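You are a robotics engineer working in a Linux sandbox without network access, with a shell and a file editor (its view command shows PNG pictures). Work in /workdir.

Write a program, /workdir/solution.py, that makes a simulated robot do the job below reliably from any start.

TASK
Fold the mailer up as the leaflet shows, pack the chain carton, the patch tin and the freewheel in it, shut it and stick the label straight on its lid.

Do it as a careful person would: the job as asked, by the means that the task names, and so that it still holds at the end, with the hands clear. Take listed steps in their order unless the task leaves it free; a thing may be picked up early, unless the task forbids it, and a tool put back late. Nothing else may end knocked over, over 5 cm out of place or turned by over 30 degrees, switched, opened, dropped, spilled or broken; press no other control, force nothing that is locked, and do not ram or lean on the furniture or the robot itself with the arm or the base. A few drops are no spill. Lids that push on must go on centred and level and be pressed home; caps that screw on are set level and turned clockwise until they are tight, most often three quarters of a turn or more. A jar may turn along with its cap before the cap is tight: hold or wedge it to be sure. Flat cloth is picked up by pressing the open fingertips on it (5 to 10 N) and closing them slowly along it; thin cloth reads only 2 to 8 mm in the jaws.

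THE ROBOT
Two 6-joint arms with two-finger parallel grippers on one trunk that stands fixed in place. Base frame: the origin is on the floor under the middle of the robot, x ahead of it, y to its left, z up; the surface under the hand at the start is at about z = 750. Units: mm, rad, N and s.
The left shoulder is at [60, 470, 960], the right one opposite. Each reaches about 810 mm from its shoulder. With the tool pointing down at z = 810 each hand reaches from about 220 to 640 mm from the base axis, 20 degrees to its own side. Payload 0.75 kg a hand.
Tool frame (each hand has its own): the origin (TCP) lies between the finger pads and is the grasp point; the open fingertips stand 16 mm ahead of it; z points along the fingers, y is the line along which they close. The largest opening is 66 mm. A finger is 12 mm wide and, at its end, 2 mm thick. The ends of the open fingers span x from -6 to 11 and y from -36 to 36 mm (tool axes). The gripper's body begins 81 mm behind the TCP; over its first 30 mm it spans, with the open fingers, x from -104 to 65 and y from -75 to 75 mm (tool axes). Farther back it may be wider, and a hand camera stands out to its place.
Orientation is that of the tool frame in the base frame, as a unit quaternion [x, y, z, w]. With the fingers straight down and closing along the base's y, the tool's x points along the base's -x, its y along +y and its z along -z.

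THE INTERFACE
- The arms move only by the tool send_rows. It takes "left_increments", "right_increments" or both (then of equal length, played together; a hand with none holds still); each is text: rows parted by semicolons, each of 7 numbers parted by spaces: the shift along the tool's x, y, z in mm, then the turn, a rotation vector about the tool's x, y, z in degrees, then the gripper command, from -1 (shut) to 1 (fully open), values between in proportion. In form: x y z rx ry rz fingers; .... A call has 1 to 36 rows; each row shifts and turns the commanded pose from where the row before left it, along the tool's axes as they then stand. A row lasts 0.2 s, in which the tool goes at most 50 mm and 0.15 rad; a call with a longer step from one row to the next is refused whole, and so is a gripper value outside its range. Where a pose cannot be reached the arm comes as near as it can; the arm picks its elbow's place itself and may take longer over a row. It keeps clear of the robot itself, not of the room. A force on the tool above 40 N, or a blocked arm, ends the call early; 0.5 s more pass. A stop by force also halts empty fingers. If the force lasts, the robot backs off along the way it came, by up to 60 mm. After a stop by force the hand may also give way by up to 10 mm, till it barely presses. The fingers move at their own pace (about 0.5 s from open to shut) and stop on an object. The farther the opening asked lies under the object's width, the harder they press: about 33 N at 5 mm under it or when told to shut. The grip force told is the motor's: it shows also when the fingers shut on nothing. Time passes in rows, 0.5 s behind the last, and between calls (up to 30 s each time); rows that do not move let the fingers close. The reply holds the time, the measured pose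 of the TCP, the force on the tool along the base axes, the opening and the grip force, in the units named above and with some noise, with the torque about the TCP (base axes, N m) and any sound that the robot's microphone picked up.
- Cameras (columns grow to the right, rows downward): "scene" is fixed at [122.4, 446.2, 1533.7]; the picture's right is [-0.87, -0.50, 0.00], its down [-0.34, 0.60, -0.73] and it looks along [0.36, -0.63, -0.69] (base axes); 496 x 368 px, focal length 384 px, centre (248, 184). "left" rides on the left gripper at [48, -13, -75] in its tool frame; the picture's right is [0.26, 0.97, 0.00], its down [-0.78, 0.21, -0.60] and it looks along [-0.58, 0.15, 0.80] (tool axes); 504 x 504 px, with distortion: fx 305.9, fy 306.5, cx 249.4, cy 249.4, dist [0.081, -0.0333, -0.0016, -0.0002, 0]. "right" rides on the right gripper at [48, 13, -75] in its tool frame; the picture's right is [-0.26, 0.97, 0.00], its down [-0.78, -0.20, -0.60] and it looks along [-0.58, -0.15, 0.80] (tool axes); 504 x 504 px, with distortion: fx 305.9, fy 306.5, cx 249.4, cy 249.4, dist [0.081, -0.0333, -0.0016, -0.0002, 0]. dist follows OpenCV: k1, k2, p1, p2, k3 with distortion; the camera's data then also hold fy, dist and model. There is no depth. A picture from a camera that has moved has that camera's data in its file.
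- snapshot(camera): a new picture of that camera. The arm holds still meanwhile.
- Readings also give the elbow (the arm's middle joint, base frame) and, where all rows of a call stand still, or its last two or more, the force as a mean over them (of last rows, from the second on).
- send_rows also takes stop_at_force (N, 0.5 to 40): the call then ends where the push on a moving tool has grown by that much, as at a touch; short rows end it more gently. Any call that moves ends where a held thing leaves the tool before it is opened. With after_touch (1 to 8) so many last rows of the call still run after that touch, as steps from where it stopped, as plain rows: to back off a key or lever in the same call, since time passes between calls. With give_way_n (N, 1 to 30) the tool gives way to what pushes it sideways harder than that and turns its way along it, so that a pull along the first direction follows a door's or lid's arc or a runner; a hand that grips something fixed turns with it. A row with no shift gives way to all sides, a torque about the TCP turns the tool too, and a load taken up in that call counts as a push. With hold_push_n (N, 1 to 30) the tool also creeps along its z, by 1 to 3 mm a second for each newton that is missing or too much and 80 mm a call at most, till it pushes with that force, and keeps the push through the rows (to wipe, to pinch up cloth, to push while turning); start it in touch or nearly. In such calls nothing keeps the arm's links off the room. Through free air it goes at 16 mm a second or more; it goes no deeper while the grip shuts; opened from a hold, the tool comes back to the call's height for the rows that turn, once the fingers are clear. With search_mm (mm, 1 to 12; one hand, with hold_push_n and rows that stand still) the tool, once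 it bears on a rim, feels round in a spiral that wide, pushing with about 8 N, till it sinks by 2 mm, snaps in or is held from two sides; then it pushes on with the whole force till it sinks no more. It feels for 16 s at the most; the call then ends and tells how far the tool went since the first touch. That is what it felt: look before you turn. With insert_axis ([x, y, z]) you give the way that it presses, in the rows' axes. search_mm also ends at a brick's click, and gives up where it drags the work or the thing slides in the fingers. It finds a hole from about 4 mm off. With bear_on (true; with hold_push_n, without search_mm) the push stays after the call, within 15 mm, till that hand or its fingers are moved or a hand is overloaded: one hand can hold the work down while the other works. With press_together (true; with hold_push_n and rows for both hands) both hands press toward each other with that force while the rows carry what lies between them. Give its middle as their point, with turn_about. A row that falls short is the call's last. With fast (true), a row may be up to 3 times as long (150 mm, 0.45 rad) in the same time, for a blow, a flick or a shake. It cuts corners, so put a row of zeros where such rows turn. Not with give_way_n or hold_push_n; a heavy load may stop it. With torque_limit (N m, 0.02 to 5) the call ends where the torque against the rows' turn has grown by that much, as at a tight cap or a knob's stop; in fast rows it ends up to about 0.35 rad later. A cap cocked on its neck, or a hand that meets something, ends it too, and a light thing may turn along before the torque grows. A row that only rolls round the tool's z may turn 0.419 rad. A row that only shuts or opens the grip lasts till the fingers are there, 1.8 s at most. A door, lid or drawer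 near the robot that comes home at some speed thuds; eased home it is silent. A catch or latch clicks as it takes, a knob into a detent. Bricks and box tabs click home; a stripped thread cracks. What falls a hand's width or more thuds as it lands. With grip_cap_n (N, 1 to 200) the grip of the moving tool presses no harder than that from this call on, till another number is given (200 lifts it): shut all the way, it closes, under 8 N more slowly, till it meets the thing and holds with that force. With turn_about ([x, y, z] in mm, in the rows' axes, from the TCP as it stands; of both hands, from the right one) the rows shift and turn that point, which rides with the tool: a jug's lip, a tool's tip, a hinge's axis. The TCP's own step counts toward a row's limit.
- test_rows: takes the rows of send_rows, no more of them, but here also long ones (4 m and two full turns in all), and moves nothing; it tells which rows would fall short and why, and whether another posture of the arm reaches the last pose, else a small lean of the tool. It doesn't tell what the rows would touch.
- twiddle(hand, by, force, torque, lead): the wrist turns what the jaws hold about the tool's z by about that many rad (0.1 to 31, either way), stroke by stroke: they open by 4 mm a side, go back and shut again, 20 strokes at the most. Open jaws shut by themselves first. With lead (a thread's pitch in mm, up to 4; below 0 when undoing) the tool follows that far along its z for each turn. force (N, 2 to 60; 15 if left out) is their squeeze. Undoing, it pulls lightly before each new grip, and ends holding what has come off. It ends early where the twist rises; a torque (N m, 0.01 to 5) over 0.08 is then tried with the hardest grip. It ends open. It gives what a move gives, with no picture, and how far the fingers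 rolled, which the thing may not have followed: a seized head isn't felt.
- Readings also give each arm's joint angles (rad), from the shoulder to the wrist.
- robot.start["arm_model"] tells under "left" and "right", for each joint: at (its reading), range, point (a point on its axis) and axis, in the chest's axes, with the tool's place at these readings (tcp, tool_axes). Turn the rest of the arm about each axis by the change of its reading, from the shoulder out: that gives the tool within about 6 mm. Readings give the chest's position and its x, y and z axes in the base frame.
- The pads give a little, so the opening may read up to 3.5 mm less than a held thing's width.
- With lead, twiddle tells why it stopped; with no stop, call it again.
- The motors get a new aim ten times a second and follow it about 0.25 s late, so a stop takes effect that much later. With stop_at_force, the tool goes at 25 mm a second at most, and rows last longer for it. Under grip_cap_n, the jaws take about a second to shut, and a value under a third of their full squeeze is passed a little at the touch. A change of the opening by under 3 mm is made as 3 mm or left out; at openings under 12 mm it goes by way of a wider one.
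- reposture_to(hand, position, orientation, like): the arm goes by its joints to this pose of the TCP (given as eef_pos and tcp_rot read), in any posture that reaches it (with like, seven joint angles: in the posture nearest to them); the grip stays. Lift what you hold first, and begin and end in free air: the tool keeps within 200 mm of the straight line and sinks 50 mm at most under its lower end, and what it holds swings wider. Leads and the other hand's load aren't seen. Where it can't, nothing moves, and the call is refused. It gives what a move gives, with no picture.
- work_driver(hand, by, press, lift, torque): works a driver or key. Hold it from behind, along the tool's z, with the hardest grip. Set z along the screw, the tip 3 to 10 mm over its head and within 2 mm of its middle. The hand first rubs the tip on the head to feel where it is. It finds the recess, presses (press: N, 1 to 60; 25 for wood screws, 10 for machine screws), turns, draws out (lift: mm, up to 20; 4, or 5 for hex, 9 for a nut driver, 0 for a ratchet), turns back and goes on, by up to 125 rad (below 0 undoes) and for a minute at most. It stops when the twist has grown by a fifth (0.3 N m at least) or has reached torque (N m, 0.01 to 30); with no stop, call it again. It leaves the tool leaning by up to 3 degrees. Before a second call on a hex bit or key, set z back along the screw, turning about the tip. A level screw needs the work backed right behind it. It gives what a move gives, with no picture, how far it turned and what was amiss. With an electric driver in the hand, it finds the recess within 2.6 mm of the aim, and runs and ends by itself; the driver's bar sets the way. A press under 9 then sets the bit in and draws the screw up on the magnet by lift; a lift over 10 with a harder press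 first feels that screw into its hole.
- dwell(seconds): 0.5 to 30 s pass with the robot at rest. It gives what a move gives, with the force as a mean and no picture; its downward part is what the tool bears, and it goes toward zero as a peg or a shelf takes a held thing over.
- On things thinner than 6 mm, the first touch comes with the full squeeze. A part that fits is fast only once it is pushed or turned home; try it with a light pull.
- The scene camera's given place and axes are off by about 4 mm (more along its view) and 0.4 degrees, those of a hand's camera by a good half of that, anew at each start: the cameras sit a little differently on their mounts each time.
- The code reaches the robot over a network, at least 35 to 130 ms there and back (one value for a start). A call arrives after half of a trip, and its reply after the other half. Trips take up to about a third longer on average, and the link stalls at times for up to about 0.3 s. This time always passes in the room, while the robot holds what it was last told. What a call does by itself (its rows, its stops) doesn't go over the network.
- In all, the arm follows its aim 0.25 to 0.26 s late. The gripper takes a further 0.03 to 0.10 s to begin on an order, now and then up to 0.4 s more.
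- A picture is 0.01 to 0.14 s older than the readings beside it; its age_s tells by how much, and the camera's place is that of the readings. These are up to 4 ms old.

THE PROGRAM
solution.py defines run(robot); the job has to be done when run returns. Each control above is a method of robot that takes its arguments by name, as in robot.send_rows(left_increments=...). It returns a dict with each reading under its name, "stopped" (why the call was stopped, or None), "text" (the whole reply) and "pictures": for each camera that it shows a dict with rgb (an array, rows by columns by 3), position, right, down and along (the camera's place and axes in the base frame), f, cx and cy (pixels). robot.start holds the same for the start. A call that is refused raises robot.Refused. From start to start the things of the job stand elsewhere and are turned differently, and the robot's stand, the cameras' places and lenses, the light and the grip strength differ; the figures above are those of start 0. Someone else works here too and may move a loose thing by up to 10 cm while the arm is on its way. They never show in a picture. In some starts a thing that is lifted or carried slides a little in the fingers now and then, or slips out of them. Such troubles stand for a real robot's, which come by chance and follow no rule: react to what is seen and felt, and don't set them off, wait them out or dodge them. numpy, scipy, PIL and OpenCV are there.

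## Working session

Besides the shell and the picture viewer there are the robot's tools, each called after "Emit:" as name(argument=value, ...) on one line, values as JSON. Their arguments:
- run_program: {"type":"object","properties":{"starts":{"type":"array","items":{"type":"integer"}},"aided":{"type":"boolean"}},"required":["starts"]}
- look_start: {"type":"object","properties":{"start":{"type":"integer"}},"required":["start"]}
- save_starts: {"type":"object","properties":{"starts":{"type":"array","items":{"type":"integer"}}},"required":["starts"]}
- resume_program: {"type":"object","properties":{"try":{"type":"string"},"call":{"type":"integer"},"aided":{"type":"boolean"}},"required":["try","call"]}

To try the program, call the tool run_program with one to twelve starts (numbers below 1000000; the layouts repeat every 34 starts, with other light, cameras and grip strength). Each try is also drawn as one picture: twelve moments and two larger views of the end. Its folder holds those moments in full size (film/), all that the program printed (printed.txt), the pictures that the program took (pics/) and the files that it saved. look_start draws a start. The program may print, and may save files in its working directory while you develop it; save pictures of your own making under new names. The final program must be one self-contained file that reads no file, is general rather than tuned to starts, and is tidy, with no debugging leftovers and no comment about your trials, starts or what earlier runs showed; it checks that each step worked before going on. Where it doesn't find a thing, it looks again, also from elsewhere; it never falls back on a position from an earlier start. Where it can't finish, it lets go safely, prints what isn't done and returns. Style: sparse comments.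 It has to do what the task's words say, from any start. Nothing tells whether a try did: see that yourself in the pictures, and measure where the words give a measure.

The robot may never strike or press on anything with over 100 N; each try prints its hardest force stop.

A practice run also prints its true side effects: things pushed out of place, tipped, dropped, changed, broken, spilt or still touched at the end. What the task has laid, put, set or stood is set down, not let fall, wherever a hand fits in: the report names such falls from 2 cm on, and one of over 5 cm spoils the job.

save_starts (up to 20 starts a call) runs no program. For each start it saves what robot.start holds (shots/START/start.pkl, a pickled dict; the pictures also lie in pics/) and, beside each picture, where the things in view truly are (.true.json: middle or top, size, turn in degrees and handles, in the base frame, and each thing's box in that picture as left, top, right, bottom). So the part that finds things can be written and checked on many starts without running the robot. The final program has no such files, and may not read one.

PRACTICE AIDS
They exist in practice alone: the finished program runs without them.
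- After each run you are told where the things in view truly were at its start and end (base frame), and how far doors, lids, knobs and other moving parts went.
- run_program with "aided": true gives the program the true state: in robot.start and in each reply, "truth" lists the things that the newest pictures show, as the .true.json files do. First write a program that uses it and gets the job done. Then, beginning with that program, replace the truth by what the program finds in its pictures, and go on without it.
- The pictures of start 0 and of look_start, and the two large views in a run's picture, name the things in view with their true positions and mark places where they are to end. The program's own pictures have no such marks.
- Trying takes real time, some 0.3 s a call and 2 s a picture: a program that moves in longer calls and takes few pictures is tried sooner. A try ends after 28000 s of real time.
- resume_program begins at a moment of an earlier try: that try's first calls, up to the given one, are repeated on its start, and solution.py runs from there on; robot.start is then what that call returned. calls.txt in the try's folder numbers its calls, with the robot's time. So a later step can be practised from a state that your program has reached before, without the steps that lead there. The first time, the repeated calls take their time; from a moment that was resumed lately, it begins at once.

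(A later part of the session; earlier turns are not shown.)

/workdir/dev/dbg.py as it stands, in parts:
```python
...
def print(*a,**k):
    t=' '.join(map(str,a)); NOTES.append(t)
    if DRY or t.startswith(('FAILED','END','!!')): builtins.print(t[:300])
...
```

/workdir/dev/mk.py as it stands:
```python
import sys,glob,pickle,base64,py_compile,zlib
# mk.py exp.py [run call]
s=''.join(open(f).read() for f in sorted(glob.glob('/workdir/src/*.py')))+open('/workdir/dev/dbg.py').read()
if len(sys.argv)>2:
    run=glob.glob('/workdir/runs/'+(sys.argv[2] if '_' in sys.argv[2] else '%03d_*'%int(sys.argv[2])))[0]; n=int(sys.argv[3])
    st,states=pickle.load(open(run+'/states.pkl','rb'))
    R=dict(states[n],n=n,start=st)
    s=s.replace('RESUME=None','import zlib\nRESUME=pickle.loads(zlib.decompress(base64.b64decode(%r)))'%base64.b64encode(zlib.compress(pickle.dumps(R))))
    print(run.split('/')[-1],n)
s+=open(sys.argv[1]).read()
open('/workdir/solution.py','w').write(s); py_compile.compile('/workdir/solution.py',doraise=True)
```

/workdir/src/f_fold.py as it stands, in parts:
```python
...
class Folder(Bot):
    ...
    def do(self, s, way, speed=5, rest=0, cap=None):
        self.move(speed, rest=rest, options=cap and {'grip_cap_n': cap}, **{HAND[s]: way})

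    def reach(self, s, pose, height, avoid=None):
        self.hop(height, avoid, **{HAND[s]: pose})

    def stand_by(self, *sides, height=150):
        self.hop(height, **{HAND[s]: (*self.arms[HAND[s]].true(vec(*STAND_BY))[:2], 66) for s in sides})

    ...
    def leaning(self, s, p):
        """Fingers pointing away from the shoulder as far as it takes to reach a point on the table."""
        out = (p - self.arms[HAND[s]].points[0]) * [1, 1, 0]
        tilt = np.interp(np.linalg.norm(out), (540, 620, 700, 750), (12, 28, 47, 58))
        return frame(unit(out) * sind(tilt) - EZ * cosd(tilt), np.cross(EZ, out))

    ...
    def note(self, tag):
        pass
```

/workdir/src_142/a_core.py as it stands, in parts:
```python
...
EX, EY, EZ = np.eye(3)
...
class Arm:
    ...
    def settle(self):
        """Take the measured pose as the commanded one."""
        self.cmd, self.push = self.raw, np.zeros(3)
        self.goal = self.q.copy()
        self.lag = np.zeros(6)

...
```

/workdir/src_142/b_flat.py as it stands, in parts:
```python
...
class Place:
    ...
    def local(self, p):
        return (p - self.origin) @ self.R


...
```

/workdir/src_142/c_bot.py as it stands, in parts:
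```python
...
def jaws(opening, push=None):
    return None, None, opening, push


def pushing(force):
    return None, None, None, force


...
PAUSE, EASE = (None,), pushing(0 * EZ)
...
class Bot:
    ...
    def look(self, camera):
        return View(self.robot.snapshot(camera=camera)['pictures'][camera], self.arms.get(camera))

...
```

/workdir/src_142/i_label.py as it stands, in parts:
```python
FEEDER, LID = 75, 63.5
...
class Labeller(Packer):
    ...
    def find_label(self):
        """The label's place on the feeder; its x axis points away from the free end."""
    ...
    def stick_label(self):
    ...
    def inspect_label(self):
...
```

```bash
cd /workdir && grep -a ' pinch \|grip (' runs/144_start319/notes.txt | tail -3 | cut -c1-120; cat > dev/e62.py <<'E'
QUIET=()
@guarded
def run(b,robot,V):
    for a in b.arms.values(): a.settle()
    home=b.label_home; b.label_pinch=None
    b.do(1,[jaws(30),PAUSE,b.label_way[0]],6)
    b.stand_by(1,height=190)
    place=b.find_label()
    print('!! moved',home.local(place.origin),robot.T['label']['centre'],robot.T.get('label feeder',{}).get('centre'))
    p=place((-15,0,FEEDER)); R=b.leaning(1,p)
    b.reach(1,(p+15*EZ,R,0),160); b.look('right')
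    b.do(1,[(p,),pushing(-4*EZ)],4,rest=2); b.note('on')
    print('!! ',robot.T['label']['centre'],robot.T.get('label feeder',{}).get('centre'))
    b.do(1,[(place((-42,0,FEEDER)),)],3,rest=2); b.note('drawn')
    print('!! ',robot.T['label']['centre'],robot.T.get('label feeder',{}).get('centre'))
    b.do(1,[EASE,(place((-42,0,FEEDER+30)),)],5); b.look('right')
    print('!! ',robot.T['label']['centre'],robot.T.get('label feeder',{}).get('centre'))
    b.stick_label(); b.inspect_label()
E
n=$(grep -a ' pinch ' runs/144_start319/notes.txt | tail -1 | cut -d' ' -f1); python dev/mk.py dev/e62.py 144_start319 $((n+1))
```

```text
456 grip (np.float64(63.25247703833818), Pinch(along=-33, across=0, slant=-20), 61) r [231.5 -14.3 160.5] e[ 0.9 -4.5 -0
475 grip (np.float64(65.8497894454282), Pinch(along=-33, across=0, slant=-20), 61) r [391.1  65.7 312.6] e[-1.1  0.5 -6.
479 pinch r [464.3 190.2  78.6] e[2.8 3.6 1.6] F[  0 -13  10] w9 [379 -25 751 y-91 t0] BW91 FW89 LOW90 LWT82 L92 RIW94 R
144_start319 480
```

Emit:
resume_program(try="142_start319", call=439, aided=true)

```text
start 319: the program ran to its end; ended at 1301 s after 27 calls; force stops 0; side effects: none; picture: runs/147_start319/film.png
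truly, at the start (base frame, mm): mailer middle [328.0, -123.0, 751.0], turned -129.0 degrees; chain carton middle [601.0, 176.0, 759.0], turned 9.0 degrees; mailer inside top [331.0, -125.0, 753.0], turned -129.0 degrees; patch tin middle [479.0, 222.0, 758.0], turned -48.0 degrees; freewheel middle [565.0, 57.0, 758.0], turned 53.0 degrees; label middle [590.0, -471.0, 825.0], turned -57.0 degrees; mailer right back ear middle [323.0, -266.0, 751.0], turned to 0.0 degrees (shut 90.0, open 0.0); mailer back wall middle [396.0, -178.0, 751.0], turned to -0.0 degrees (shut 90.0, open 0.0); mailer right outer wall middle [249.0, -220.0, 751.0], turned to -0.0 degrees (shut 90.0, open 0.0); mailer right lid wing middle [397.0, -315.0, 751.0], turned to 0.0 degrees (shut 90.0, open 0.0); mailer left front ear middle [333.0, 21.0, 751.0], turned to -0.0 degrees (shut 90.0, open 0.0); mailer right wall top middle [227.0, -247.0, 751.0], turned to 0.0 degrees (shut 90.0, open 0.0); mailer lid middle [463.0, -233.0, 751.0], turned to -0.0 degrees (shut 90.0, open 0.0); mailer right inner wall middle [206.0, -273.0, 751.0], turned to 0.0 degrees (shut 90.0, open 0.0); mailer front wall middle [260.0, -67.0, 751.0], turned to 0.0 degrees (shut 90.0, open 0.0); mailer left outer wall middle [407.0, -26.0, 751.0], turned to -0.0 degrees (shut 90.0, open 0.0)
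truly, at the end (base frame, mm): mailer middle [380.0, -27.0, 751.0], turned -89.0 degrees; label middle [619.0, -458.0, 825.0], turned -57.0 degrees; mailer lid middle [381.0, -27.0, 812.0], turned to 91.5 degrees (shut 90.0, open 0.0); mailer right wall top middle [381.0, -117.0, 815.0], turned to 84.6 degrees (shut 90.0, open 0.0); mailer front wall middle [323.0, -27.0, 783.0], turned to 89.3 degrees (shut 90.0, open 0.0); mailer tuck flap middle [326.0, -27.0, 782.0], turned to 88.1 degrees (shut 90.0, open 0.0); mailer right lid wing middle [382.0, -109.0, 789.0], turned to 89.0 degrees (shut 90.0, open 0.0); mailer right inner wall middle [381.0, -113.0, 784.0], turned to 94.8 degrees (shut 90.0, open 0.0); mailer right outer wall middle [381.0, -120.0, 783.0], turned to 89.6 degrees (shut 90.0, open 0.0); mailer left wall top middle [379.0, 64.0, 815.0], turned to 85.9 degrees (shut 90.0, open 0.0); mailer back wall middle [436.0, -26.0, 783.0], turned to 90.9 degrees (shut 90.0, open 0.0); mailer left lid wing middle [380.0, 52.0, 789.0], turned to 97.7 degrees (shut 90.0, open 0.0); mailer left inner wall middle [379.0, 60.0, 784.0], turned to 93.5 degrees (shut 90.0, open 0.0); mailer left outer wall middle [379.0, 67.0, 783.0], turned to 89.6 degrees (shut 90.0, open 0.0); mailer left back ear middle [410.0, 64.0, 781.0], turned to 89.5 degrees (shut 90.0, open 0.0); mailer leaflet middle [775.0, -116.0, 883.0], turned -87.0 degrees
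truly, parts that move: mailer right back ear turns from 90 (shut) to 0 (open) degrees: 0 at the start, 0 to 0 on the way, 0 at the end; mailer back wall turns from 90 (shut) to 0 (open) degrees: -0 at the start, -0 to 90.9 on the way, 90.9 at the end; mailer right outer wall turns from 90 (shut) to 0 (open) degrees: -0 at the start, -0 to 89.6 on the way, 89.6 at the end; mailer right lid wing turns from 90 (shut) to 0 (open) degrees: 0 at the start, 0 to 89 on the way, 89 at the end; mailer left front ear turns from 90 (shut) to 0 (open) degrees: -0 at the start, -0 to -0 on the way, -0 at the end; mailer right wall top turns from 90 (shut) to 0 (open) degrees: 0 at the start, 0 to 84.6 on the way, 84.6 at the end; mailer lid turns from 90 (shut) to 0 (open) degrees: -0 at the start, -0 to 91.5 on the way, 91.5 at the end; mailer right inner wall turns from 90 (shut) to 0 (open) degrees: 0 at the start, 0 to 94.8 on the way, 94.8 at the end
!! moved [27.2 -3.1  0. ] [614.0, -459.0, 825.0] [625.0, -449.0, 787.0]
!!  [614.0, -459.0, 825.0] [625.0, -449.0, 787.0]
!!  [614.0, -459.0, 825.0] [625.0, -449.0, 787.0]
!!  [614.0, -459.0, 825.0] [625.0, -449.0, 787.0]
FAILED 507 the label is not in the fingers ['stick_label', 'held_label']
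END 507 1300.6 [380 -27 751 y-89 t0] BW91 FW89 LBE90 LIW94 LLW98 LOW90 LWT86 L92 RIW95 RLW89 ROW90 RWT85 TF88
```

```bash
cd /workdir && ls src src_142 && diff -r src src_142; wc -l src/*.py; cat runs/147_start319/notes.txt | tail -30; cat dev/e62.py
```

```text
src:
a_core.py
b_flat.py
c_bot.py
d_box.py
e_eye.py
f_fold.py
g_lid.py
h_pack.py
i_label.py
j_job.py

src_142:
a_core.py
b_flat.py
c_bot.py
d_box.py
e_eye.py
f_fold.py
g_lid.py
h_pack.py
i_label.py
j_job.py
diff -r src/f_fold.py src_142/f_fold.py
119,123c119,120
<         for down in (3, 0, -2):
<             self.do(s, [(*pose(-1), 0, 4 * inwards - down * EZ)], 3, rest=4, cap=4)
<             self.note('closed')
<             if arm.width < 58:
<                 break
---
>         self.do(s, [(*pose(-1), 0, 4 * inwards - 3 * EZ)], 3, rest=4, cap=4)
>         self.note('closed')
484,495c481
<         """Hold on for a time. A jolt slackens the hands, so their push is taken up again."""
<         holds = {h: [(arm.goal, arm.opening, arm.push)] * 3 for h, arm in self.arms.items()}
<         for _ in range(3):
<             began = self.reply['clock']
<             self.update(self.robot.dwell(seconds=max(seconds, .5)))
<             if not self.reply['stopped']:
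<                 return
<             seconds -= self.reply['clock'] - began - .5
<             for arm in self.arms.values():
<                 arm.settle()
<             self.play(holds)
<         raise Failed('the hands cannot keep their hold')
---
>         self.update(self.robot.dwell(seconds=seconds))
   222 src/a_core.py
   122 src/b_flat.py
   261 src/c_bot.py
    92 src/d_box.py
   195 src/e_eye.py
   498 src/f_fold.py
   157 src/g_lid.py
   280 src/h_pack.py
   182 src/i_label.py
   217 src/j_job.py
  2226 total
!! moved [27.2 -3.1  0. ] [614.0, -459.0, 825.0] [625.0, -449.0, 787.0]
487 on r [439.  226.5  77.5] e[-0.4  0.4  2.5] F[ 0 -4 14] w0 [379 -25 751 y-91 t0] BW91 FW89 LLW98 LOW90 LWT86 L92 RIW95 RWT85 
!!  [614.0, -459.0, 825.0] [625.0, -449.0, 787.0]
488 drawn r [448.  205.8  77.7] e[-6.1  2.3  2.7] F[-2 12  2] w0 [379 -25 751 y-91 t0] BW91 FW89 LLW98 LOW90 LWT86 L92 RIW95 RWT85 
!!  [614.0, -459.0, 825.0] [625.0, -449.0, 787.0]
!!  [614.0, -459.0, 825.0] [625.0, -449.0, 787.0]
493 grip (np.float64(43.513965170082805), Pinch(along=-33, across=0, slant=-10), 61) r [391.7  64.4 314.5] e[-0.5 -0.8 -4.2] F[-2  7  3] w66 [379 -25 751 y-91 t0] BW91 FW89 LLW98 LOW90 LWT86 L92 RIW95 RWT85 
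495 close 1.49 [ 0.  0. -1.] r [453.5 193.  111.9] e[-1.1  2.   0.5] F[0 1 4] w30 [379 -25 751 y-91 t0] BW91 FW89 LLW98 LOW90 LWT86 L92 RIW95 RWT85 
497 pinch r [452.4 210.1  74. ] e[ 2.5 -0.7 -3. ] F[  3 -13   5] w11 [379 -25 751 y-91 t0] BW91 FW89 LLW98 LOW90 LWT86 L92 RIW95 RWT85 
501 == t1281 v1 s0.24 err [ 1.5 -1.8  1.7] LW-8 | [379 -25 751 y-91 t0] BW91 FW89 LLW98 LOW90 LWT86 L92 RIW95 RWT85 
505 held 0.85 0 r [ 23.6 -32.5 142.7] e[ 3.6 -0.5 -7.3] F[ 1 -1  2] w0 [379 -25 751 y-91 t0] BW91 FW89 LIW94 LLW98 LOW90 LWT86 L92 RIW95 RLW89 ROW90 RWT85 TF88 
507 held 0.77 1 r [ 23.7 -32.7 142.2] e[ 3.7 -0.7 -7.8] F[1 0 3] w0 [380 -27 751 y-89 t0] BW91 FW89 LBE90 LIW94 LLW98 LOW90 LWT86 L92 RIW95 RLW89 ROW90 RWT85 TF88 
FAILED 507 the label is not in the fingers ['stick_label', 'held_label']
END 507 1300.6 [380 -27 751 y-89 t0] BW91 FW89 LBE90 LIW94 LLW98 LOW90 LWT86 L92 RIW95 RLW89 ROW90 RWT85 TF88
QUIET=()
@guarded
def run(b,robot,V):
    for a in b.arms.values(): a.settle()
    home=b.label_home; b.label_pinch=None
    b.do(1,[jaws(30),PAUSE,b.label_way[0]],6)
    b.stand_by(1,height=190)
    place=b.find_label()
    print('!! moved',home.local(place.origin),robot.T['label']['centre'],robot.T.get('label feeder',{}).get('centre'))
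    p=place((-15,0,FEEDER)); R=b.leaning(1,p)
    b.reach(1,(p+15*EZ,R,0),160); b.look('right')
    b.do(1,[(p,),pushing(-4*EZ)],4,rest=2); b.note('on')
    print('!! ',robot.T['label']['centre'],robot.T.get('label feeder',{}).get('centre'))
    b.do(1,[(place((-42,0,FEEDER)),)],3,rest=2); b.note('drawn')
    print('!! ',robot.T['label']['centre'],robot.T.get('label feeder',{}).get('centre'))
    b.do(1,[EASE,(place((-42,0,FEEDER+30)),)],5); b.look('right')
    print('!! ',robot.T['label']['centre'],robot.T.get('label feeder',{}).get('centre'))
    b.stick_label(); b.inspect_label()
```

```bash
cd /workdir && cat src/i_label.py
```

```text
FEEDER, LID = 75, 63.5
HAND_CORNERS = np.array([c for box in (*BULK, ((-35, -40, -310), (30, 40, -215))) for c in product(*np.transpose(box))])
LABEL_VIEWS = (.22, -.39, 2.1, -.27, .7, 2.87), (.79, -.07, 1.43, .26, 1.9, 1.43)
# A pinch on the label's free end: the fingertips' place on the label, and the fingers' angle to its length
Pinch = namedtuple('Pinch', 'along across slant', defaults=(-33, 0, 0))


def label_goal(box):
    return Place(*box((20, 1, 0))[:2], box.xyt[2] + np.pi / 2)


def label_grip(place, pinch, pitch, x, z):
    return place((pinch.along + x, pinch.across, z)), place.R @ rot(EY, pitch) @ rot(EZ, pinch.slant) @ frame(EX, EZ)


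def peeling(place, pinch, pitch):
    way = [label_grip(place, pinch, pitch, x, FEEDER + z) for x, z in ((0, 2), (4, 21), (18, 45), (30, 85))]
    return [(way[0][0] - 40 * way[0][1][:, 2], way[0][1])] + way


def showing(goal, pinch, pitch):
    return [label_grip(goal, pinch, pitch, 0, z) for z in (150, 165)]


def laying(goal, pinch, pitch):
    """The label's far end touches first and the hand comes down round it. The last two poses draw the fingers out."""
    r = 42.5 - pinch.along
    arc = (pitch + 5, 0), (30, 1), (18, 2), (4, 1)
    way = [(r - (r - slack) * cosd(a), (r - slack) * sind(a)) for a, slack in arc]
    return [label_grip(goal, pinch, pitch, x, LID + z) for x, z in [(0, 86.5), *way, (-21, 6), (-24, 36)]]


class Labeller(Packer):
    def __init__(self, robot):
        super().__init__(robot)
        self.wall = self.label_home = self.label_pinch = self.label_way = None
        self.label_laid = False

    def find_label(self):
        """The label's place on the feeder; its x axis points away from the free end."""
        views, found = [], []
        for q in LABEL_VIEWS:
            self.swing(right=[q])
            views.append(self.look('right'))
            found.append(find_pattern(views[-1], 'label', FEEDER, Place(450, -470, 0), 240))
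            score, place = max(found, key=lambda f: f[0])
            if score > 1.6:
                break
        if score < 1.2:
            raise Failed('the label is not to be seen')
        self.label_home = place
        self.wall = table_end(views[:1], np.arange(220, 600, 3), np.arange(-380, -820, -3))
        return place

    def awkwardness(self, way):
        """How badly a way suits the right arm: its wrist should be bent, not upside down, and off the wall."""
        room = min((p + HAND_CORNERS @ R.T)[:, 1].min() for p, R in way) - self.wall
        if min(room, *(gap(p, R, TRUNK_EDGE) for p, R in way)) < 10:
            return np.inf
        arm = self.arms['right']
        q = [arm.posture(*way[0])]
        for pose in way[1:] if q[0] is not None else ():
            x, miss = arm.ik(*pose, q[-1])
            q += [x] * bool(miss < 1 and arm.margin(x) > 0)
        if len(q) < len(way):
            return np.inf
        q = np.array(q)
        strain = np.r_[.45 - q[:, 4].min(), 4 * (q[:, 1].max() - 1.08),
                       np.abs(q[:, [3, 5]]).max(0) - (2.3, 2.8), np.ptp(q, axis=0).max() - .8]
        return 100 * np.maximum(strain, 0).sum() + 2 * max(30 - room, 0)

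    def best_pitch(self, way, place, pinch, liked=35):
        return min((self.awkwardness(way(place, pinch, a)) + abs(a - liked), a) for a in range(25, 62, 3))

    def best_pinch(self, place, box):
        """The awkwardness of the best pinch for bringing the label to the box, that pinch, and the pitch to peel at."""
        options = []
        for pinch in (Pinch(slant=a) for a in range(-50, 51, 10)):
            cost, pitch = self.best_pitch(peeling, place, pinch)
            if cost < np.inf:
                likely = [Pinch(slant=pinch.slant + error) for error in (-5, 5)]
                cost += sum(min(self.best_pitch(laying, label_goal(box), x)[0], 300) for x in likely)
            options.append((cost + abs(pinch.slant - 10) / 3, pinch, pitch))
        self.note('grip %s' % (min(options),))
        return min(options)

    def label_spot(self):
        spots = {turn: Place(386, -24, np.radians(turn - 90)) for turn in (0, 8, 16)}
        return spots[min(spots, key=lambda turn: self.best_pinch(self.label_home, spots[turn])[0] + turn)]

    def peel_label(self):
        self.stand_by(1, height=190)
        place = self.find_label()
        cost, pinch, pitch = self.best_pinch(place, self.box)
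        if cost == np.inf:
            raise Failed('the label is out of reach')
        way = peeling(place, pinch, pitch)
        self.reach(1, (*way[0], 30), 160)
        view = self.look('right')
        found = [find_pattern(view, 'label', FEEDER + z, place, 24) for z in range(-8, 9, 2)]
        score, seen = max(found, key=lambda f: f[0] - np.linalg.norm(f[1].origin - place.origin) / 25)
        self.note('close %.2f %s' % (score, (seen.xyt - place.xyt) * [1, 1, 57.3]))
        if score < .8 or np.linalg.norm(seen.origin - place.origin) > 8:
            raise Failed('the label is no longer where it was')
        self.do(1, way[1:2], 8, rest=1)
        self.do(1, [jaws(0)], rest=4)
        self.note('pinch')
        self.label_pinch, self.label_way = pinch, way
        self.do(1, way[2:], 5, rest=1)

    def return_label(self):
        self.reach(1, (*self.label_way[-1], 0), 160)
        self.do(1, self.label_way[-2:0:-1] + [jaws(14), PAUSE, PAUSE, self.label_way[0]], 5)
        self.label_pinch = None

    def held_label(self):
        """Show the label to the other hand's camera, to see how it really lies in the fingers."""
        goal, pinch = label_goal(self.box), self.label_pinch
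        self.reach(1, (*showing(goal, pinch, self.best_pitch(showing, goal, pinch, 30)[1])[0], 0), 160)
        tip, R = self.arms['right'].pose
        for along in (vec(-.15, -.45, -.88), vec(-.3, -.6, -.74)):
            pose = self.aim_camera('left', tip + goal.R @ vec(30, 0, -20), goal.R @ along, 200, goal.R @ EY)
            self.reach(-1, (*pose, 66), 200)
            view, found = self.look('left'), []
            for sag in range(-4, 17, 2):
                axes = R @ (rot(EY, -sag) @ rot(EZ, pinch.slant) @ frame(EX, EZ)).T
                found.append(find_in_plane(view, 'label', (tip - axes @ vec(pinch.along, pinch.across, 0), axes), 24))
            score, (origin, axes) = max(found, key=lambda f: f[0])
            self.note('held %.2f %s' % (score, np.argmax([f[0] for f in found])))
            if score > .9:
                return Pinch(*((tip - origin) @ axes)[:2], np.degrees(np.arcsin(R[:, 2] @ axes[:, 1])))
        self.label_pinch = None
        raise Failed('the label is not in the fingers')

    def lay_label(self, pinch):
        goal = label_goal(self.box)
        way = laying(goal, pinch, self.best_pitch(laying, goal, pinch)[1])
        self.reach(1, (*way[0], 0), 140)
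        self.go(15, right=[(way[1][0] + 10 * EZ,)])
        self.do(1, way[1:3], 3)
        self.label_pinch, self.label_laid = None, True
        self.do(1, way[3:5], 3, rest=1)
        self.note('laid')
        self.reach(-1, (self.at(1, 20, 22, 80), self.tool(-1, 40, 12, 94), 0), 120)
        self.do(-1, [(self.at(1, 20, 22, LID),), pushing(-9 * EZ)], 8, rest=1)
        self.do(1, [jaws(12), PAUSE, PAUSE, way[5], PAUSE, PAUSE, way[6]], 4)
        self.note('out')
        self.do(-1, [EASE, (self.at(1, 20, 22, 76),)], 10)
        self.stand_by(1)

    def press_label(self):
        height = LID + 12 if self.arms['left'].opening == 0 else 120
        self.reach(-1, (self.at(1, -2, 36, LID + 12), self.tool(-1, 40, 12, 94), 0), height)
        way = []
        for u, v in grid((-2, 20, 42), (36, 12, -12, -36)).reshape(-1, 2):
            over = self.at(1, u, v, LID + 10),
            way += [over, (self.at(1, u, v, LID),), pushing(-6 * EZ), PAUSE, EASE, over]
        self.do(-1, way, 8)

    def stick_label(self):
        if not self.label_laid:
            if not self.label_pinch:
                self.peel_label()
                self.sense(-1)
            self.lay_label(self.held_label())
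        self.press_label()
        self.sense(1, -1)

    def inspect_label(self):
        goal = label_goal(self.box)
        for h, q in product(HANDS, (STAND_BY, SECOND_VIEW)):
            self.swing(**{h: [q]})
            score, seen = find_pattern(self.look(h), 'label', LID, goal, 45)
            turn = (np.degrees(seen.xyt[2] - goal.xyt[2]) + 45) % 90 - 45
            self.note('label %.2f %s %.1f' % (score, seen.origin - goal.origin, turn))
            if score > .85:
                if abs(turn) > 6:
                    raise Failed('the label is askew')
                return
        raise Failed('the label is not on the lid')
```

```bash
cd /workdir && cat src/c_bot.py src/j_job.py
```

```text
FINGER_SECTIONS = (0, (-5, 5), (0, 2)), (-16, (-11, 10), (1, 8)), (-78, (-34, 32), (6, 32))
FINGER = np.array([(x, y, z) for z, xs, ys in FINGER_SECTIONS for x in xs for y in ys], float)
FINGER_COLOUR = vec(42, 39, 35)
OPEN_FINGERS = np.vstack([(FINGER + 33 * EY) * [1, s, 1] for s in (-1, 1)])


def jaws(opening, push=None):
    return None, None, opening, push


def pushing(force):
    return None, None, None, force


# A way is a list of steps (point, orientation, opening, push); what a step leaves out stays as it is.
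PAUSE, EASE = (None,), pushing(0 * EZ)


class View:
    """A picture together with the readings at its time."""

    def __init__(self, pic, arm=None):
        self.pic, self.arm = pic, arm
        if arm:
            self.pic = {**pic, 'rgb': pic['rgb'] * arm.balance}
            self.q, self.width = arm.q.copy(), arm.width
            p, R = camera_pose(pic)
            self.eye = arm.raw[1].T @ (p - arm.raw[0]) - TIP, arm.raw[1].T @ R

    @property
    def pose(self):
        if not self.arm:
            return camera_pose(self.pic)
        p, R = self.arm.true(self.q)[:2]
        c, C = nudge(self.arm.eye, self.arm.mount)
        return p + R @ c, R @ C

    @cached_property
    def fingers(self):
        mask = np.zeros(self.pic['rgb'].shape[:2], np.uint8)
        for s in (-1, 1) if self.arm else ():
            px = project(self.pic, (FINGER + EY * self.width / 2) * [1, s, 1], self.eye)
            cv2.fillConvexPoly(mask, cv2.convexHull(px.astype(np.int32)), 1)
        return mask

    @cached_property
    def free(self):
        """Where the hand's own fingers don't hide the view."""
        return cv2.erode(np.pad(1 - self.fingers[2:-2, 2:-2], 2), np.ones((9, 9), np.uint8))

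    def white_balance(self):
        """The gains that give the grey fingers their usual colour."""
        colours = self.pic['rgb'][cv2.erode(self.fingers, np.ones((15, 15), np.uint8)) > 0]
        return FINGER_COLOUR / colours[colours.sum(1) <= np.percentile(colours.sum(1), 60)].mean(0)

    @cached_property
    def logs(self):
        return np.log(cv2.GaussianBlur(self.pic['rgb'].astype(np.float32), (0, 0), .7) + 10)

    def flatten(self, image, points):
        """An image's values at a grid of points in the room; NaN where they aren't in view."""
        px = project(self.pic, points, self.pose)
        return np.where(sample(self.free, px) > 0, sample(image.astype(np.float32), px), np.nan)


class Bot:
    def __init__(self, robot):
        self.robot, self.reply, self.clicks, self.busy = robot, robot.start, 0, HANDS
        self.arms = {h: Arm(h, robot.start) for h in HANDS}
        for h, arm in self.arms.items():
            view = View(robot.start['pictures'][h], arm)
            arm.eye, arm.balance = view.eye, view.white_balance()

    def update(self, reply):
        self.reply = reply
        self.clicks += ''.join(re.findall(r'heard:.*', reply.get('text', ''))).count('click')
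        for arm in self.arms.values():
            arm.read(reply)

    def look(self, camera):
        return View(self.robot.snapshot(camera=camera)['pictures'][camera], self.arms.get(camera))

    def move(self, speed=25, turn=6.5, rest=0, options=None, **ways):
        """Play ways for one hand or both; speed is in mm and turn in degrees a row."""
        count = max(len(w) for w in ways.values())
        plans = {h: self.plan((*self.arms[h].aim, self.arms[h].opening, self.arms[h].push), way, count)
                 for h, way in ways.items()}
        steps = np.max([self.steps(plan, speed, turn) for plan in plans.values()], 0)
        paths = {h: self.follow(self.arms[h], self.arms[h].goal, plan, steps) for h, plan in plans.items()}
        self.play({h: p + p[-1:] * rest for h, p in paths.items()}, options)

    def go(self, speed=40, turn=7.5, **ways):
        """A move that ends in free air."""
        self.move(speed, turn, 1, **ways)
        for h in ways:
            self.arms[h].trim(.7)

    def swing(self, **goals):
        """Go by the joints to the given angles."""
        paths = {}
        for h, stops in goals.items():
            arm = self.arms[h]
            q0, paths[h] = arm.goal, []
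            for q1 in map(np.array, stops):
                paths[h] += [(q, arm.opening, 0 * EZ) for q in self.by_joints(arm, q0, q1)]
                q0 = q1
        count = max(len(p) for p in paths.values()) + 1
        self.play({h: p + p[-1:] * (count - len(p)) for h, p in paths.items()})

    def hop(self, height, avoid=None, **goals):
        """Go to poses by way of a height over the table, or higher to pass over the points to avoid."""
        paths = {}
        for h, (p, R, opening) in goals.items():
            arm = self.arms[h]
            for level in TABLE + np.arange(height, height + 151, 25):
                over = np.r_[p[:2], max(p[2], level)]
                q = arm.posture(over, R)
                if q is None:
                    raise Failed('the %s hand cannot reach %s' % (h, np.round(over)))
                rise, across = self.rise(arm, level), []
                lowest = min(over[2], max(arm.aim[0][2], level))
                for x in self.by_joints(arm, rise[-1][0], q):
                    at, axes = arm.true(x)[:2]
                    across.append((arm.ik(at + EZ * max(lowest - at[2], 0), axes, x)[0], opening, 0 * EZ))
                if avoid is None or min(gap(*arm.true(x)[:2], avoid) for x, _, _ in across) > 12:
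                    break
            paths[h] = rise + across + self.line(arm, across[-1], [(p,)], 25)
        count = max(len(p) for p in paths.values()) + 1
        self.play({h: p + p[-1:] * (count - len(p)) for h, p in paths.items()})
        for h in goals:
            self.arms[h].trim(.7)

    def rise(self, arm, level):
        """Straight up, or somewhat towards the shoulder where the arm is stretched out."""
        p = arm.aim[0]
        for back in (0, 30, 60, 90):
            up = p + EZ * max(level - p[2], 0) + back * unit((arm.points[0] - p) * [1, 1, 0])
            with suppress(Failed):
                return self.line(arm, (arm.goal, arm.opening, arm.push), [EASE, (up,)], 30)
        raise Failed('the %s hand cannot rise' % arm.name)

    def line(self, arm, first, way, speed):
        plan = self.plan((*arm.true(first[0])[:2], *first[1:]), way, len(way))
        return self.follow(arm, first[0], plan, self.steps(plan, speed, 7.5))

    @staticmethod
    def plan(first, way, count):
        plan = [first]
        for i in range(count):
            given = (*(way[i] if i < len(way) else PAUSE), None, None, None)
            plan.append(tuple(old if new is None else new for old, new in zip(plan[-1], given)))
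        return plan

    @staticmethod
    def steps(plan, speed, turn):
        rows = [max(np.linalg.norm(p1 - p0) / speed, np.degrees(np.linalg.norm(logm(R1 @ R0.T))) / turn,
                    np.linalg.norm(f1 - f0) / 3) for (p0, R0, _, f0), (p1, R1, _, f1) in zip(plan, plan[1:])]
        return [max(1, int(np.ceil(n - .05))) for n in rows]

    @staticmethod
    def follow(arm, q, plan, steps):
        path, least = [], min(arm.margin(q) - .002, 0)
        for (p0, R0, w0, f0), (p1, R1, w1, f1), n in zip(plan, plan[1:], steps):
            turn = logm(R1 @ R0.T)
            for f in np.arange(1, n + 1) / n:
                q, miss = arm.ik(p0 + (p1 - p0) * f, expm(turn * f) @ R0, q)
                q[5] -= np.clip(q[5] - np.clip(q[5], *arm.limits[5] + [.04, -.04]), -.12, .12)
                if miss > 1 or arm.margin(q) < least:
                    raise Failed('the %s hand cannot reach %s' % (arm.name, np.round(p0 + (p1 - p0) * f)))
                path.append((q, w0 + (w1 - w0) * f, f0 + (f1 - f0) * f))
        return path

    @staticmethod
    def by_joints(arm, q0, q1):
        poses = [arm.fk(q0 + (q1 - q0) * f)[:2] for f in np.linspace(0, 1, 7)]
        n = int(6 * max(max(np.linalg.norm(b[0] - a[0]) / 45, np.linalg.norm(logm(b[1] @ a[1].T)) / .14)
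                        for a, b in zip(poses, poses[1:]))) + 1
        return [q0 + (q1 - q0) * (i + 1) / n for i in range(n)]

    def play(self, paths, options=None):
        """Send the rows. After a jolt on a holding hand, or a row that falls a little short, the rest still runs."""
        self.busy = list(paths)
        holding = {h: (arm.goal, arm.opening, arm.push) for h, arm in self.arms.items() if h not in paths}
        while any(paths.values()):
            rows = {h + '_increments': '; '.join(self.arms[h].row(*x) for x in p[:36]) for h, p in paths.items()}
            try:
                self.update(self.robot.send_rows(**rows, **(options or {})))
            except self.robot.Refused as refusal:
                for h in paths:
                    self.arms[h].stall()
                raise Failed(refusal)
            why, done = self.reply['stopped'], 36
            short = re.search(r'out of reach.*?row (\d+).*?short by ([\d.]+)', self.reply.get('text', ''))
            if why:
                jolted = [h for h in holding if re.search(r'%s hand\): the (force|held)' % h, why)]
                for h in [*paths, *jolted] if 'left the tool' in why else HANDS:
                    self.arms[h].settle()
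                if not jolted and 'left the tool' not in why:
                    raise Failed(why)
                done = int(re.search(r'row (\d+)', why).group(1)) - len(jolted)
                paths = {**paths, **{h: [holding.pop(h)] * max(map(len, paths.values())) for h in jolted}}
            elif short:
                for h in paths:
                    self.arms[h].stall()
                if float(short.group(2)) > 6:
                    raise Failed('a hand is stopped short of its aim')
                done = int(short.group(1))
            paths = {h: p[done:] for h, p in paths.items()}

    def aim_camera(self, hand, target, along, distance, heading):
        """The hand's pose from which its camera looks along a direction at a target."""
        c, C = self.arms[hand].eye
        R = frame(along, heading) @ C.T
        return target - unit(along) * distance - R @ c, R


def calibrate(shots, place):
    """Fit the arms' reading errors and the blank's place to camera poses (view, pose, weight) in the blank's frame."""
    arms = list(dict.fromkeys(view.arm for view, _, _ in shots))
    spread = np.r_[.025, .012, .012, .07, .04, .07, [2.0] * 3, [.004] * 3]
    floor = np.diag(vec(.4, .4, .4, .0012, .0012, .0012) ** 2)
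    whiten = [np.linalg.cholesky(np.linalg.inv(np.linalg.inv(w) + floor)).T for _, _, w in shots]

    def adopt(x):
        for i, arm in enumerate(arms):
            arm.offset, arm.mount = (x[3 + 12 * i:15 + 12 * i] * spread).reshape(2, 6)
        return Place(*(place.xyt + x[:3] * [1, 1, .005]))

    def residuals(x):
        at, out = adopt(x), [x[3:]]
        for arm in arms:
            q = next(view.q for view, _, _ in shots if view.arm is arm)
            out.append((arm.fk(q + arm.offset)[0] - arm.fk(q)[0]) / 6)
        for (view, (c, C), _), W in zip(shots, whiten):
            p, R = view.pose
            out.append(W @ np.r_[at.local(p) - c, logm(at.R.T @ R @ C.T)])
        return np.concatenate(out)

    return adopt(least_squares(residuals, np.zeros(3 + 12 * len(arms)), loss='soft_l1', f_scale=2.5).x)


def measure_blank(view, guess, reach, turn):
    """(view, camera pose in the blank's frame, weight) and the blank's rough place, or None if it isn't seen."""
    pose, home, best = view.pose, Place(0, 0, 0), None
    for place in search_blank(view.pic, pose, guess, reach, turn, 3):
        (c, C), weight, count, share = fit_camera(view.pic, (home(place.local(pose[0])), place.R.T @ pose[1]), home)
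        if count > 70 and share > .55 and (not best or count > best[0]):
            best = count, (view, (home.local(c), C), weight), place
            if share > .75:
                break
    return best and best[1:]


def locate(shot):
    """The blank's place from one camera pose in its frame."""
    view, (c, C), _ = shot
    p, R = view.pose
    yaw = logm(R @ C.T)[2]
    return Place(*(p - expm(EZ * yaw) @ c)[:2], yaw)


class Job(Labeller):
    def __init__(self, robot):
        super().__init__(robot)
        self.spot, self.ready = None, False

    def gauge(self, views, guess, reach, turn):
        """Measure the flat blank from several postures, and with it how the arms' readings are off."""
        shots, place = [], None
        for h, postures in views.items():
            for q in postures:
                self.swing(**{h: [q]})
                found = measure_blank(self.look(h), *((place, 75, 14) if place else (guess, reach, turn)))
                if found:
                    shots.append(found[0])
                    place = place or found[1]
            self.swing(**{h: [PARK]})
        if min(sum(view.arm is arm for view, _, _ in shots) for arm in self.arms.values()) < 2:
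            raise Failed('the flat mailer is not to be seen')
        self.box = calibrate(shots, place)
        for arm in self.arms.values():
            arm.settle()

    def find_blank(self, guess):
        for q in FIRST_VIEWS['right'][1::-1] + FIRST_VIEWS['right'][2:]:
            self.swing(right=[q])
            found = measure_blank(self.look('right'), guess, 120, 30)
            if found:
                self.box = locate(found[0])
                return
        raise Failed('the flat mailer is not to be seen')

    def slide_blank(self, spot):
        """Slide the flat blank to a spot with a fingertip of each hand."""
        left = min(vec((-120, 85, 4), (-190, 0, 4), (-120, -85, 4)),
                   key=lambda p: self.from_shoulder(-1, self.box(p)) + 3 * max(290 - self.box(p)[0], 0) - p[1] / 2)
        miss = spot.xyt - self.box.xyt
        miss[:2] += 4 * unit(miss[:2])
        places = [Place(*(self.box.xyt + miss * f)) for f in np.linspace(0, 1, 6)]
        ways = {HAND[s]: [(at(p), self.leaning(s, at(p))) for at in places] for s, p in ((-1, left), (1, (115, 85, 4)))}
        self.hop(110, **{h: (way[0][0] + 20 * EZ, way[0][1], 0) for h, way in ways.items()})
        self.move(10, **{h: [way[0], pushing(-7 * EZ)] for h, way in ways.items()})
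        self.move(10, 3, 1, **{h: way[1:] for h, way in ways.items()})
        self.go(25, **{h: [EASE, (w[-1][0] + 60 * EZ,), (w[-1][0] + 90 * EZ, None, 66)] for h, w in ways.items()})

    def lay_out(self):
        """Clear the table and draw the flat blank to the spot that both hands reach."""
        self.swing(left=[PARK], right=[PARK])
        if not self.box:
            self.gauge(dict(reversed(FIRST_VIEWS.items())), Place(340, -150, -np.pi / 2), 160, 50)
        else:
            self.find_blank(self.box)
        feeder = self.find_label().flat(grid(np.linspace(-30, 100, 8), (-60, 60)).reshape(-1, 2))
        self.swing(right=[PARK])
        views = self.survey()
        back = room_behind(views, self.items.values())
        self.left_edge = table_end(views, np.arange(280, 600, 3), np.arange(200, 440, 3))
        x = min(back - 298, 348)
        y = (feeder[:, 1] + np.interp(feeder[:, 0] - x, (25, 90, 130), (335, 275, 200))).max()
        self.spot = Place(x, np.clip(y, -25, 10), -np.pi / 2)
        self.note('room %d %d %d spot %s' % (back, self.left_edge, self.wall, self.spot.origin))
        for _ in range(6):
            self.clear_table(self.spot)
            self.swing(left=[PARK], right=[PARK])
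            miss = self.spot.xyt - self.box.xyt
            if -5 < miss[0] < 6 and abs(miss[1]) < 9 and abs(miss[2]) < np.radians(2.5):
                return self.gauge({h: CLOSE_VIEWS + (STAND_BY,) for h in HANDS}, self.box, 60, 12)
            self.slide_blank(self.spot)
            self.swing(left=[PARK], right=[PARK])
            self.find_blank(self.spot)
            self.note('drawn')
        raise Failed('the flat mailer does not slide into place')

    def grasp_mailer(self):
        """Get a hold to slide the mailer by, as suits its state. Gives the hands that hold, and their way to let go."""
        if self.folds['lid'] > 72:
            for s in (-1, 1):
                self.hold(s, 70, -5, (35, 5, -118), LID + 2, 8)
        elif self.rolled[-1] and self.folds['lid'] > 12:
            self.hop(120, **{h: (self.at(s, 150, 6, 40), self.tool(s, 45, 6, 90), 50) for h, s in SIDE.items()})
            self.move(8, rest=1, **{h: [(self.at(s, 96, 0, 40),), pushing(self.towards(s, -7, 0, 0))]
                                    for h, s in SIDE.items()})
            return {h: self.spot.R @ vec(20 * s, 0, 0) for h, s in SIDE.items()}
        elif self.rolled[1]:
            self.hold_side(1, push=0)
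            return {'right': 0 * EZ}
        else:
            for s in (-1, 1):
                raised = self.folds[HAND[s] + ' outer'] > 10
                self.hold(s, *(45, 4, (15, -15, 177)) if raised else (125, 0, (25, 0, -80)), push=8)
        return dict.fromkeys(HANDS, 12 * EZ)

    def centre(self):
        """Slide the mailer back to its spot if it has wandered."""
        for _ in range(3):
            miss, leeway = self.box.xyt - self.spot.xyt, .6 if self.folds['lid'] > 72 else 1
            near = (max(-10, 322 - self.spot.xyt[0]) < miss[0] < 13 and abs(miss[1]) < 20 * leeway
                    and abs(miss[2]) < np.radians(6) * leeway)
            if near or self.label_pinch or self.label_laid:
                return
            self.back_off()
            releases, places = self.grasp_mailer(), course(self.box, self.spot)[1:]
            grips = {h: self.arms[h].aim for h in releases}
            self.move(10, 3, 1, **{h: [(at(self.box.local(p)), at.R @ self.box.R.T @ R) for at in places]
                                   for h, (p, R) in grips.items()})
            self.move(10, **{h: [EASE, (self.arms[h].aim[0] + away,)] for h, away in releases.items()})
            self.box = self.spot
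            self.back_off()
            self.sense(1, -1)
            self.note('centred')

    def back_off(self):
        """Let go and draw the hands back along their fingers, the one that holds the mailer down last."""
        self.put_back()
        for h in sorted(HANDS, key=lambda h: h not in self.busy):
            arm, springy = self.arms[h], self.squeezed[SIDE[h]] and not self.rolled[SIDE[h]]
            arm.opening = 0 if h == 'right' and self.label_pinch else 66 if springy else min(arm.width + 18, 66)
            step = -15 if arm.pose[0][2] < TABLE + 230 else 0
            shifts = [0] * 3 + [step] * (4 + springy) + [0]
            rows = '; '.join('0 0 %d 0 0 0 %.3f' % (z, arm.opening / 33 - 1) for z in shifts)
            for _ in range(3):
                self.update(self.robot.send_rows(**{h + '_increments': rows}, grip_cap_n=200))
                if not self.reply['stopped']:
                    break
            arm.settle()
        self.stand_by(*[-1] if self.label_pinch else [1, -1])

    def work(self, step, *args, loose=(), tries=4):
        """Do a step. After a mishap let go, look at what has become of things, and go on from there."""
        for attempt in range(tries):
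            try:
                if attempt:
                    self.back_off()
                    self.look_again(loose, attempt)
                if self.ready:
                    self.centre()
                return step(*args)
            except Failed as trouble:
                self.note('!! %s %s: %s' % (step.__name__, args, trouble))
                if attempt == tries - 1:
                    raise
                print('Trying again: %s.' % trouble)

    def look_again(self, loose, attempt):
        self.items = {}
        if self.ready:
            may_tip = self.folds['back'] and not self.rolled[1]
            tipped = [{'base': -a, 'back': a, 'lid': 0, 'flap': 0} for a in range(12, 57, 11) if may_tip]
            self.sense(*[-1] if self.label_pinch else [1, -1], loose=loose, doubt=True, guesses=tipped)
        if self.folds['base']:
            self.right_mailer(loose)
        elif self.rolled[-1] and self.folds['lid'] < -12 and len(self.packed) < len(ITEMS):
            self.look_inside()
        elif self.ready and not self.rolled[-1] and attempt > 1:
            self.clear_table(self.spot)

    def right_mailer(self, loose):
        """Let go with its back wall half bent, the mailer may tip onto its lid. Press it down by its flat side."""
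        self.folds['base'] = 0
        self.reach(-1, (self.at(-1, 135, 12, 80), self.tool(-1, 25, 0, -80), 0), 150)
        self.do(-1, [(self.at(-1, 135, 12, 5),), pushing(-8 * EZ)], 4)
        self.sense(1, loose=loose, doubt=True)

    def fold(self):
        self.work(self.lay_out, tries=6)
        self.ready = True
        for s in (1, -1):
            self.work(self.fold_back_ear, s, loose=[HAND[s] + ' back ear'])
        front = ['front', 'left front ear', 'right front ear']
        self.work(self.raise_front, loose=front)
        self.work(self.overfold_front, loose=front)
        for s in (-1, 1):
            self.work(self.fold_front_ear, s, loose=front)
        for s, roll in ((1, self.roll_right_side), (-1, self.roll_left_side)):
            self.work(self.lift_side, s, loose=[HAND[s] + ' outer', HAND[s] + ' inner'])
            self.clicks = 0
            self.work(roll, loose=[HAND[s] + ' outer'] + ['back', 'left back ear'] * (s == 1))

    def fill(self):
        self.spot = Place(350, *self.spot.xyt[1:])
        self.work(self.bend_lid_back)
        self.items = {}
        for name in ITEMS:
            self.work(self.pack, name, tries=7)

    def close(self):
        self.work(self.shut, loose=['left wing', 'right wing'])

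    def label(self):
        self.spot = self.label_spot()
        self.work(self.stick_label)
        self.inspect_label()

    def give_up(self):
        with suppress(Exception):
            if self.label_pinch:
                self.return_label()
        self.label_pinch = None
        with suppress(Exception):
            self.put_back()
        with suppress(Exception):
            self.back_off()


def run(robot):
    job = Job(robot)
    stages = {'folded': job.fold, 'packed': job.fill, 'shut': job.close, 'labelled': job.label}
    for name, stage in list(stages.items()):
        try:
            stage()
        except Exception as trouble:
            job.give_up()
            print('Stopped, as %s. Not done: the mailer is not %s.' % (trouble, ', not '.join(stages)))
            return
        del stages[name]
    print('The mailer is folded, packed, shut and labelled.')
```

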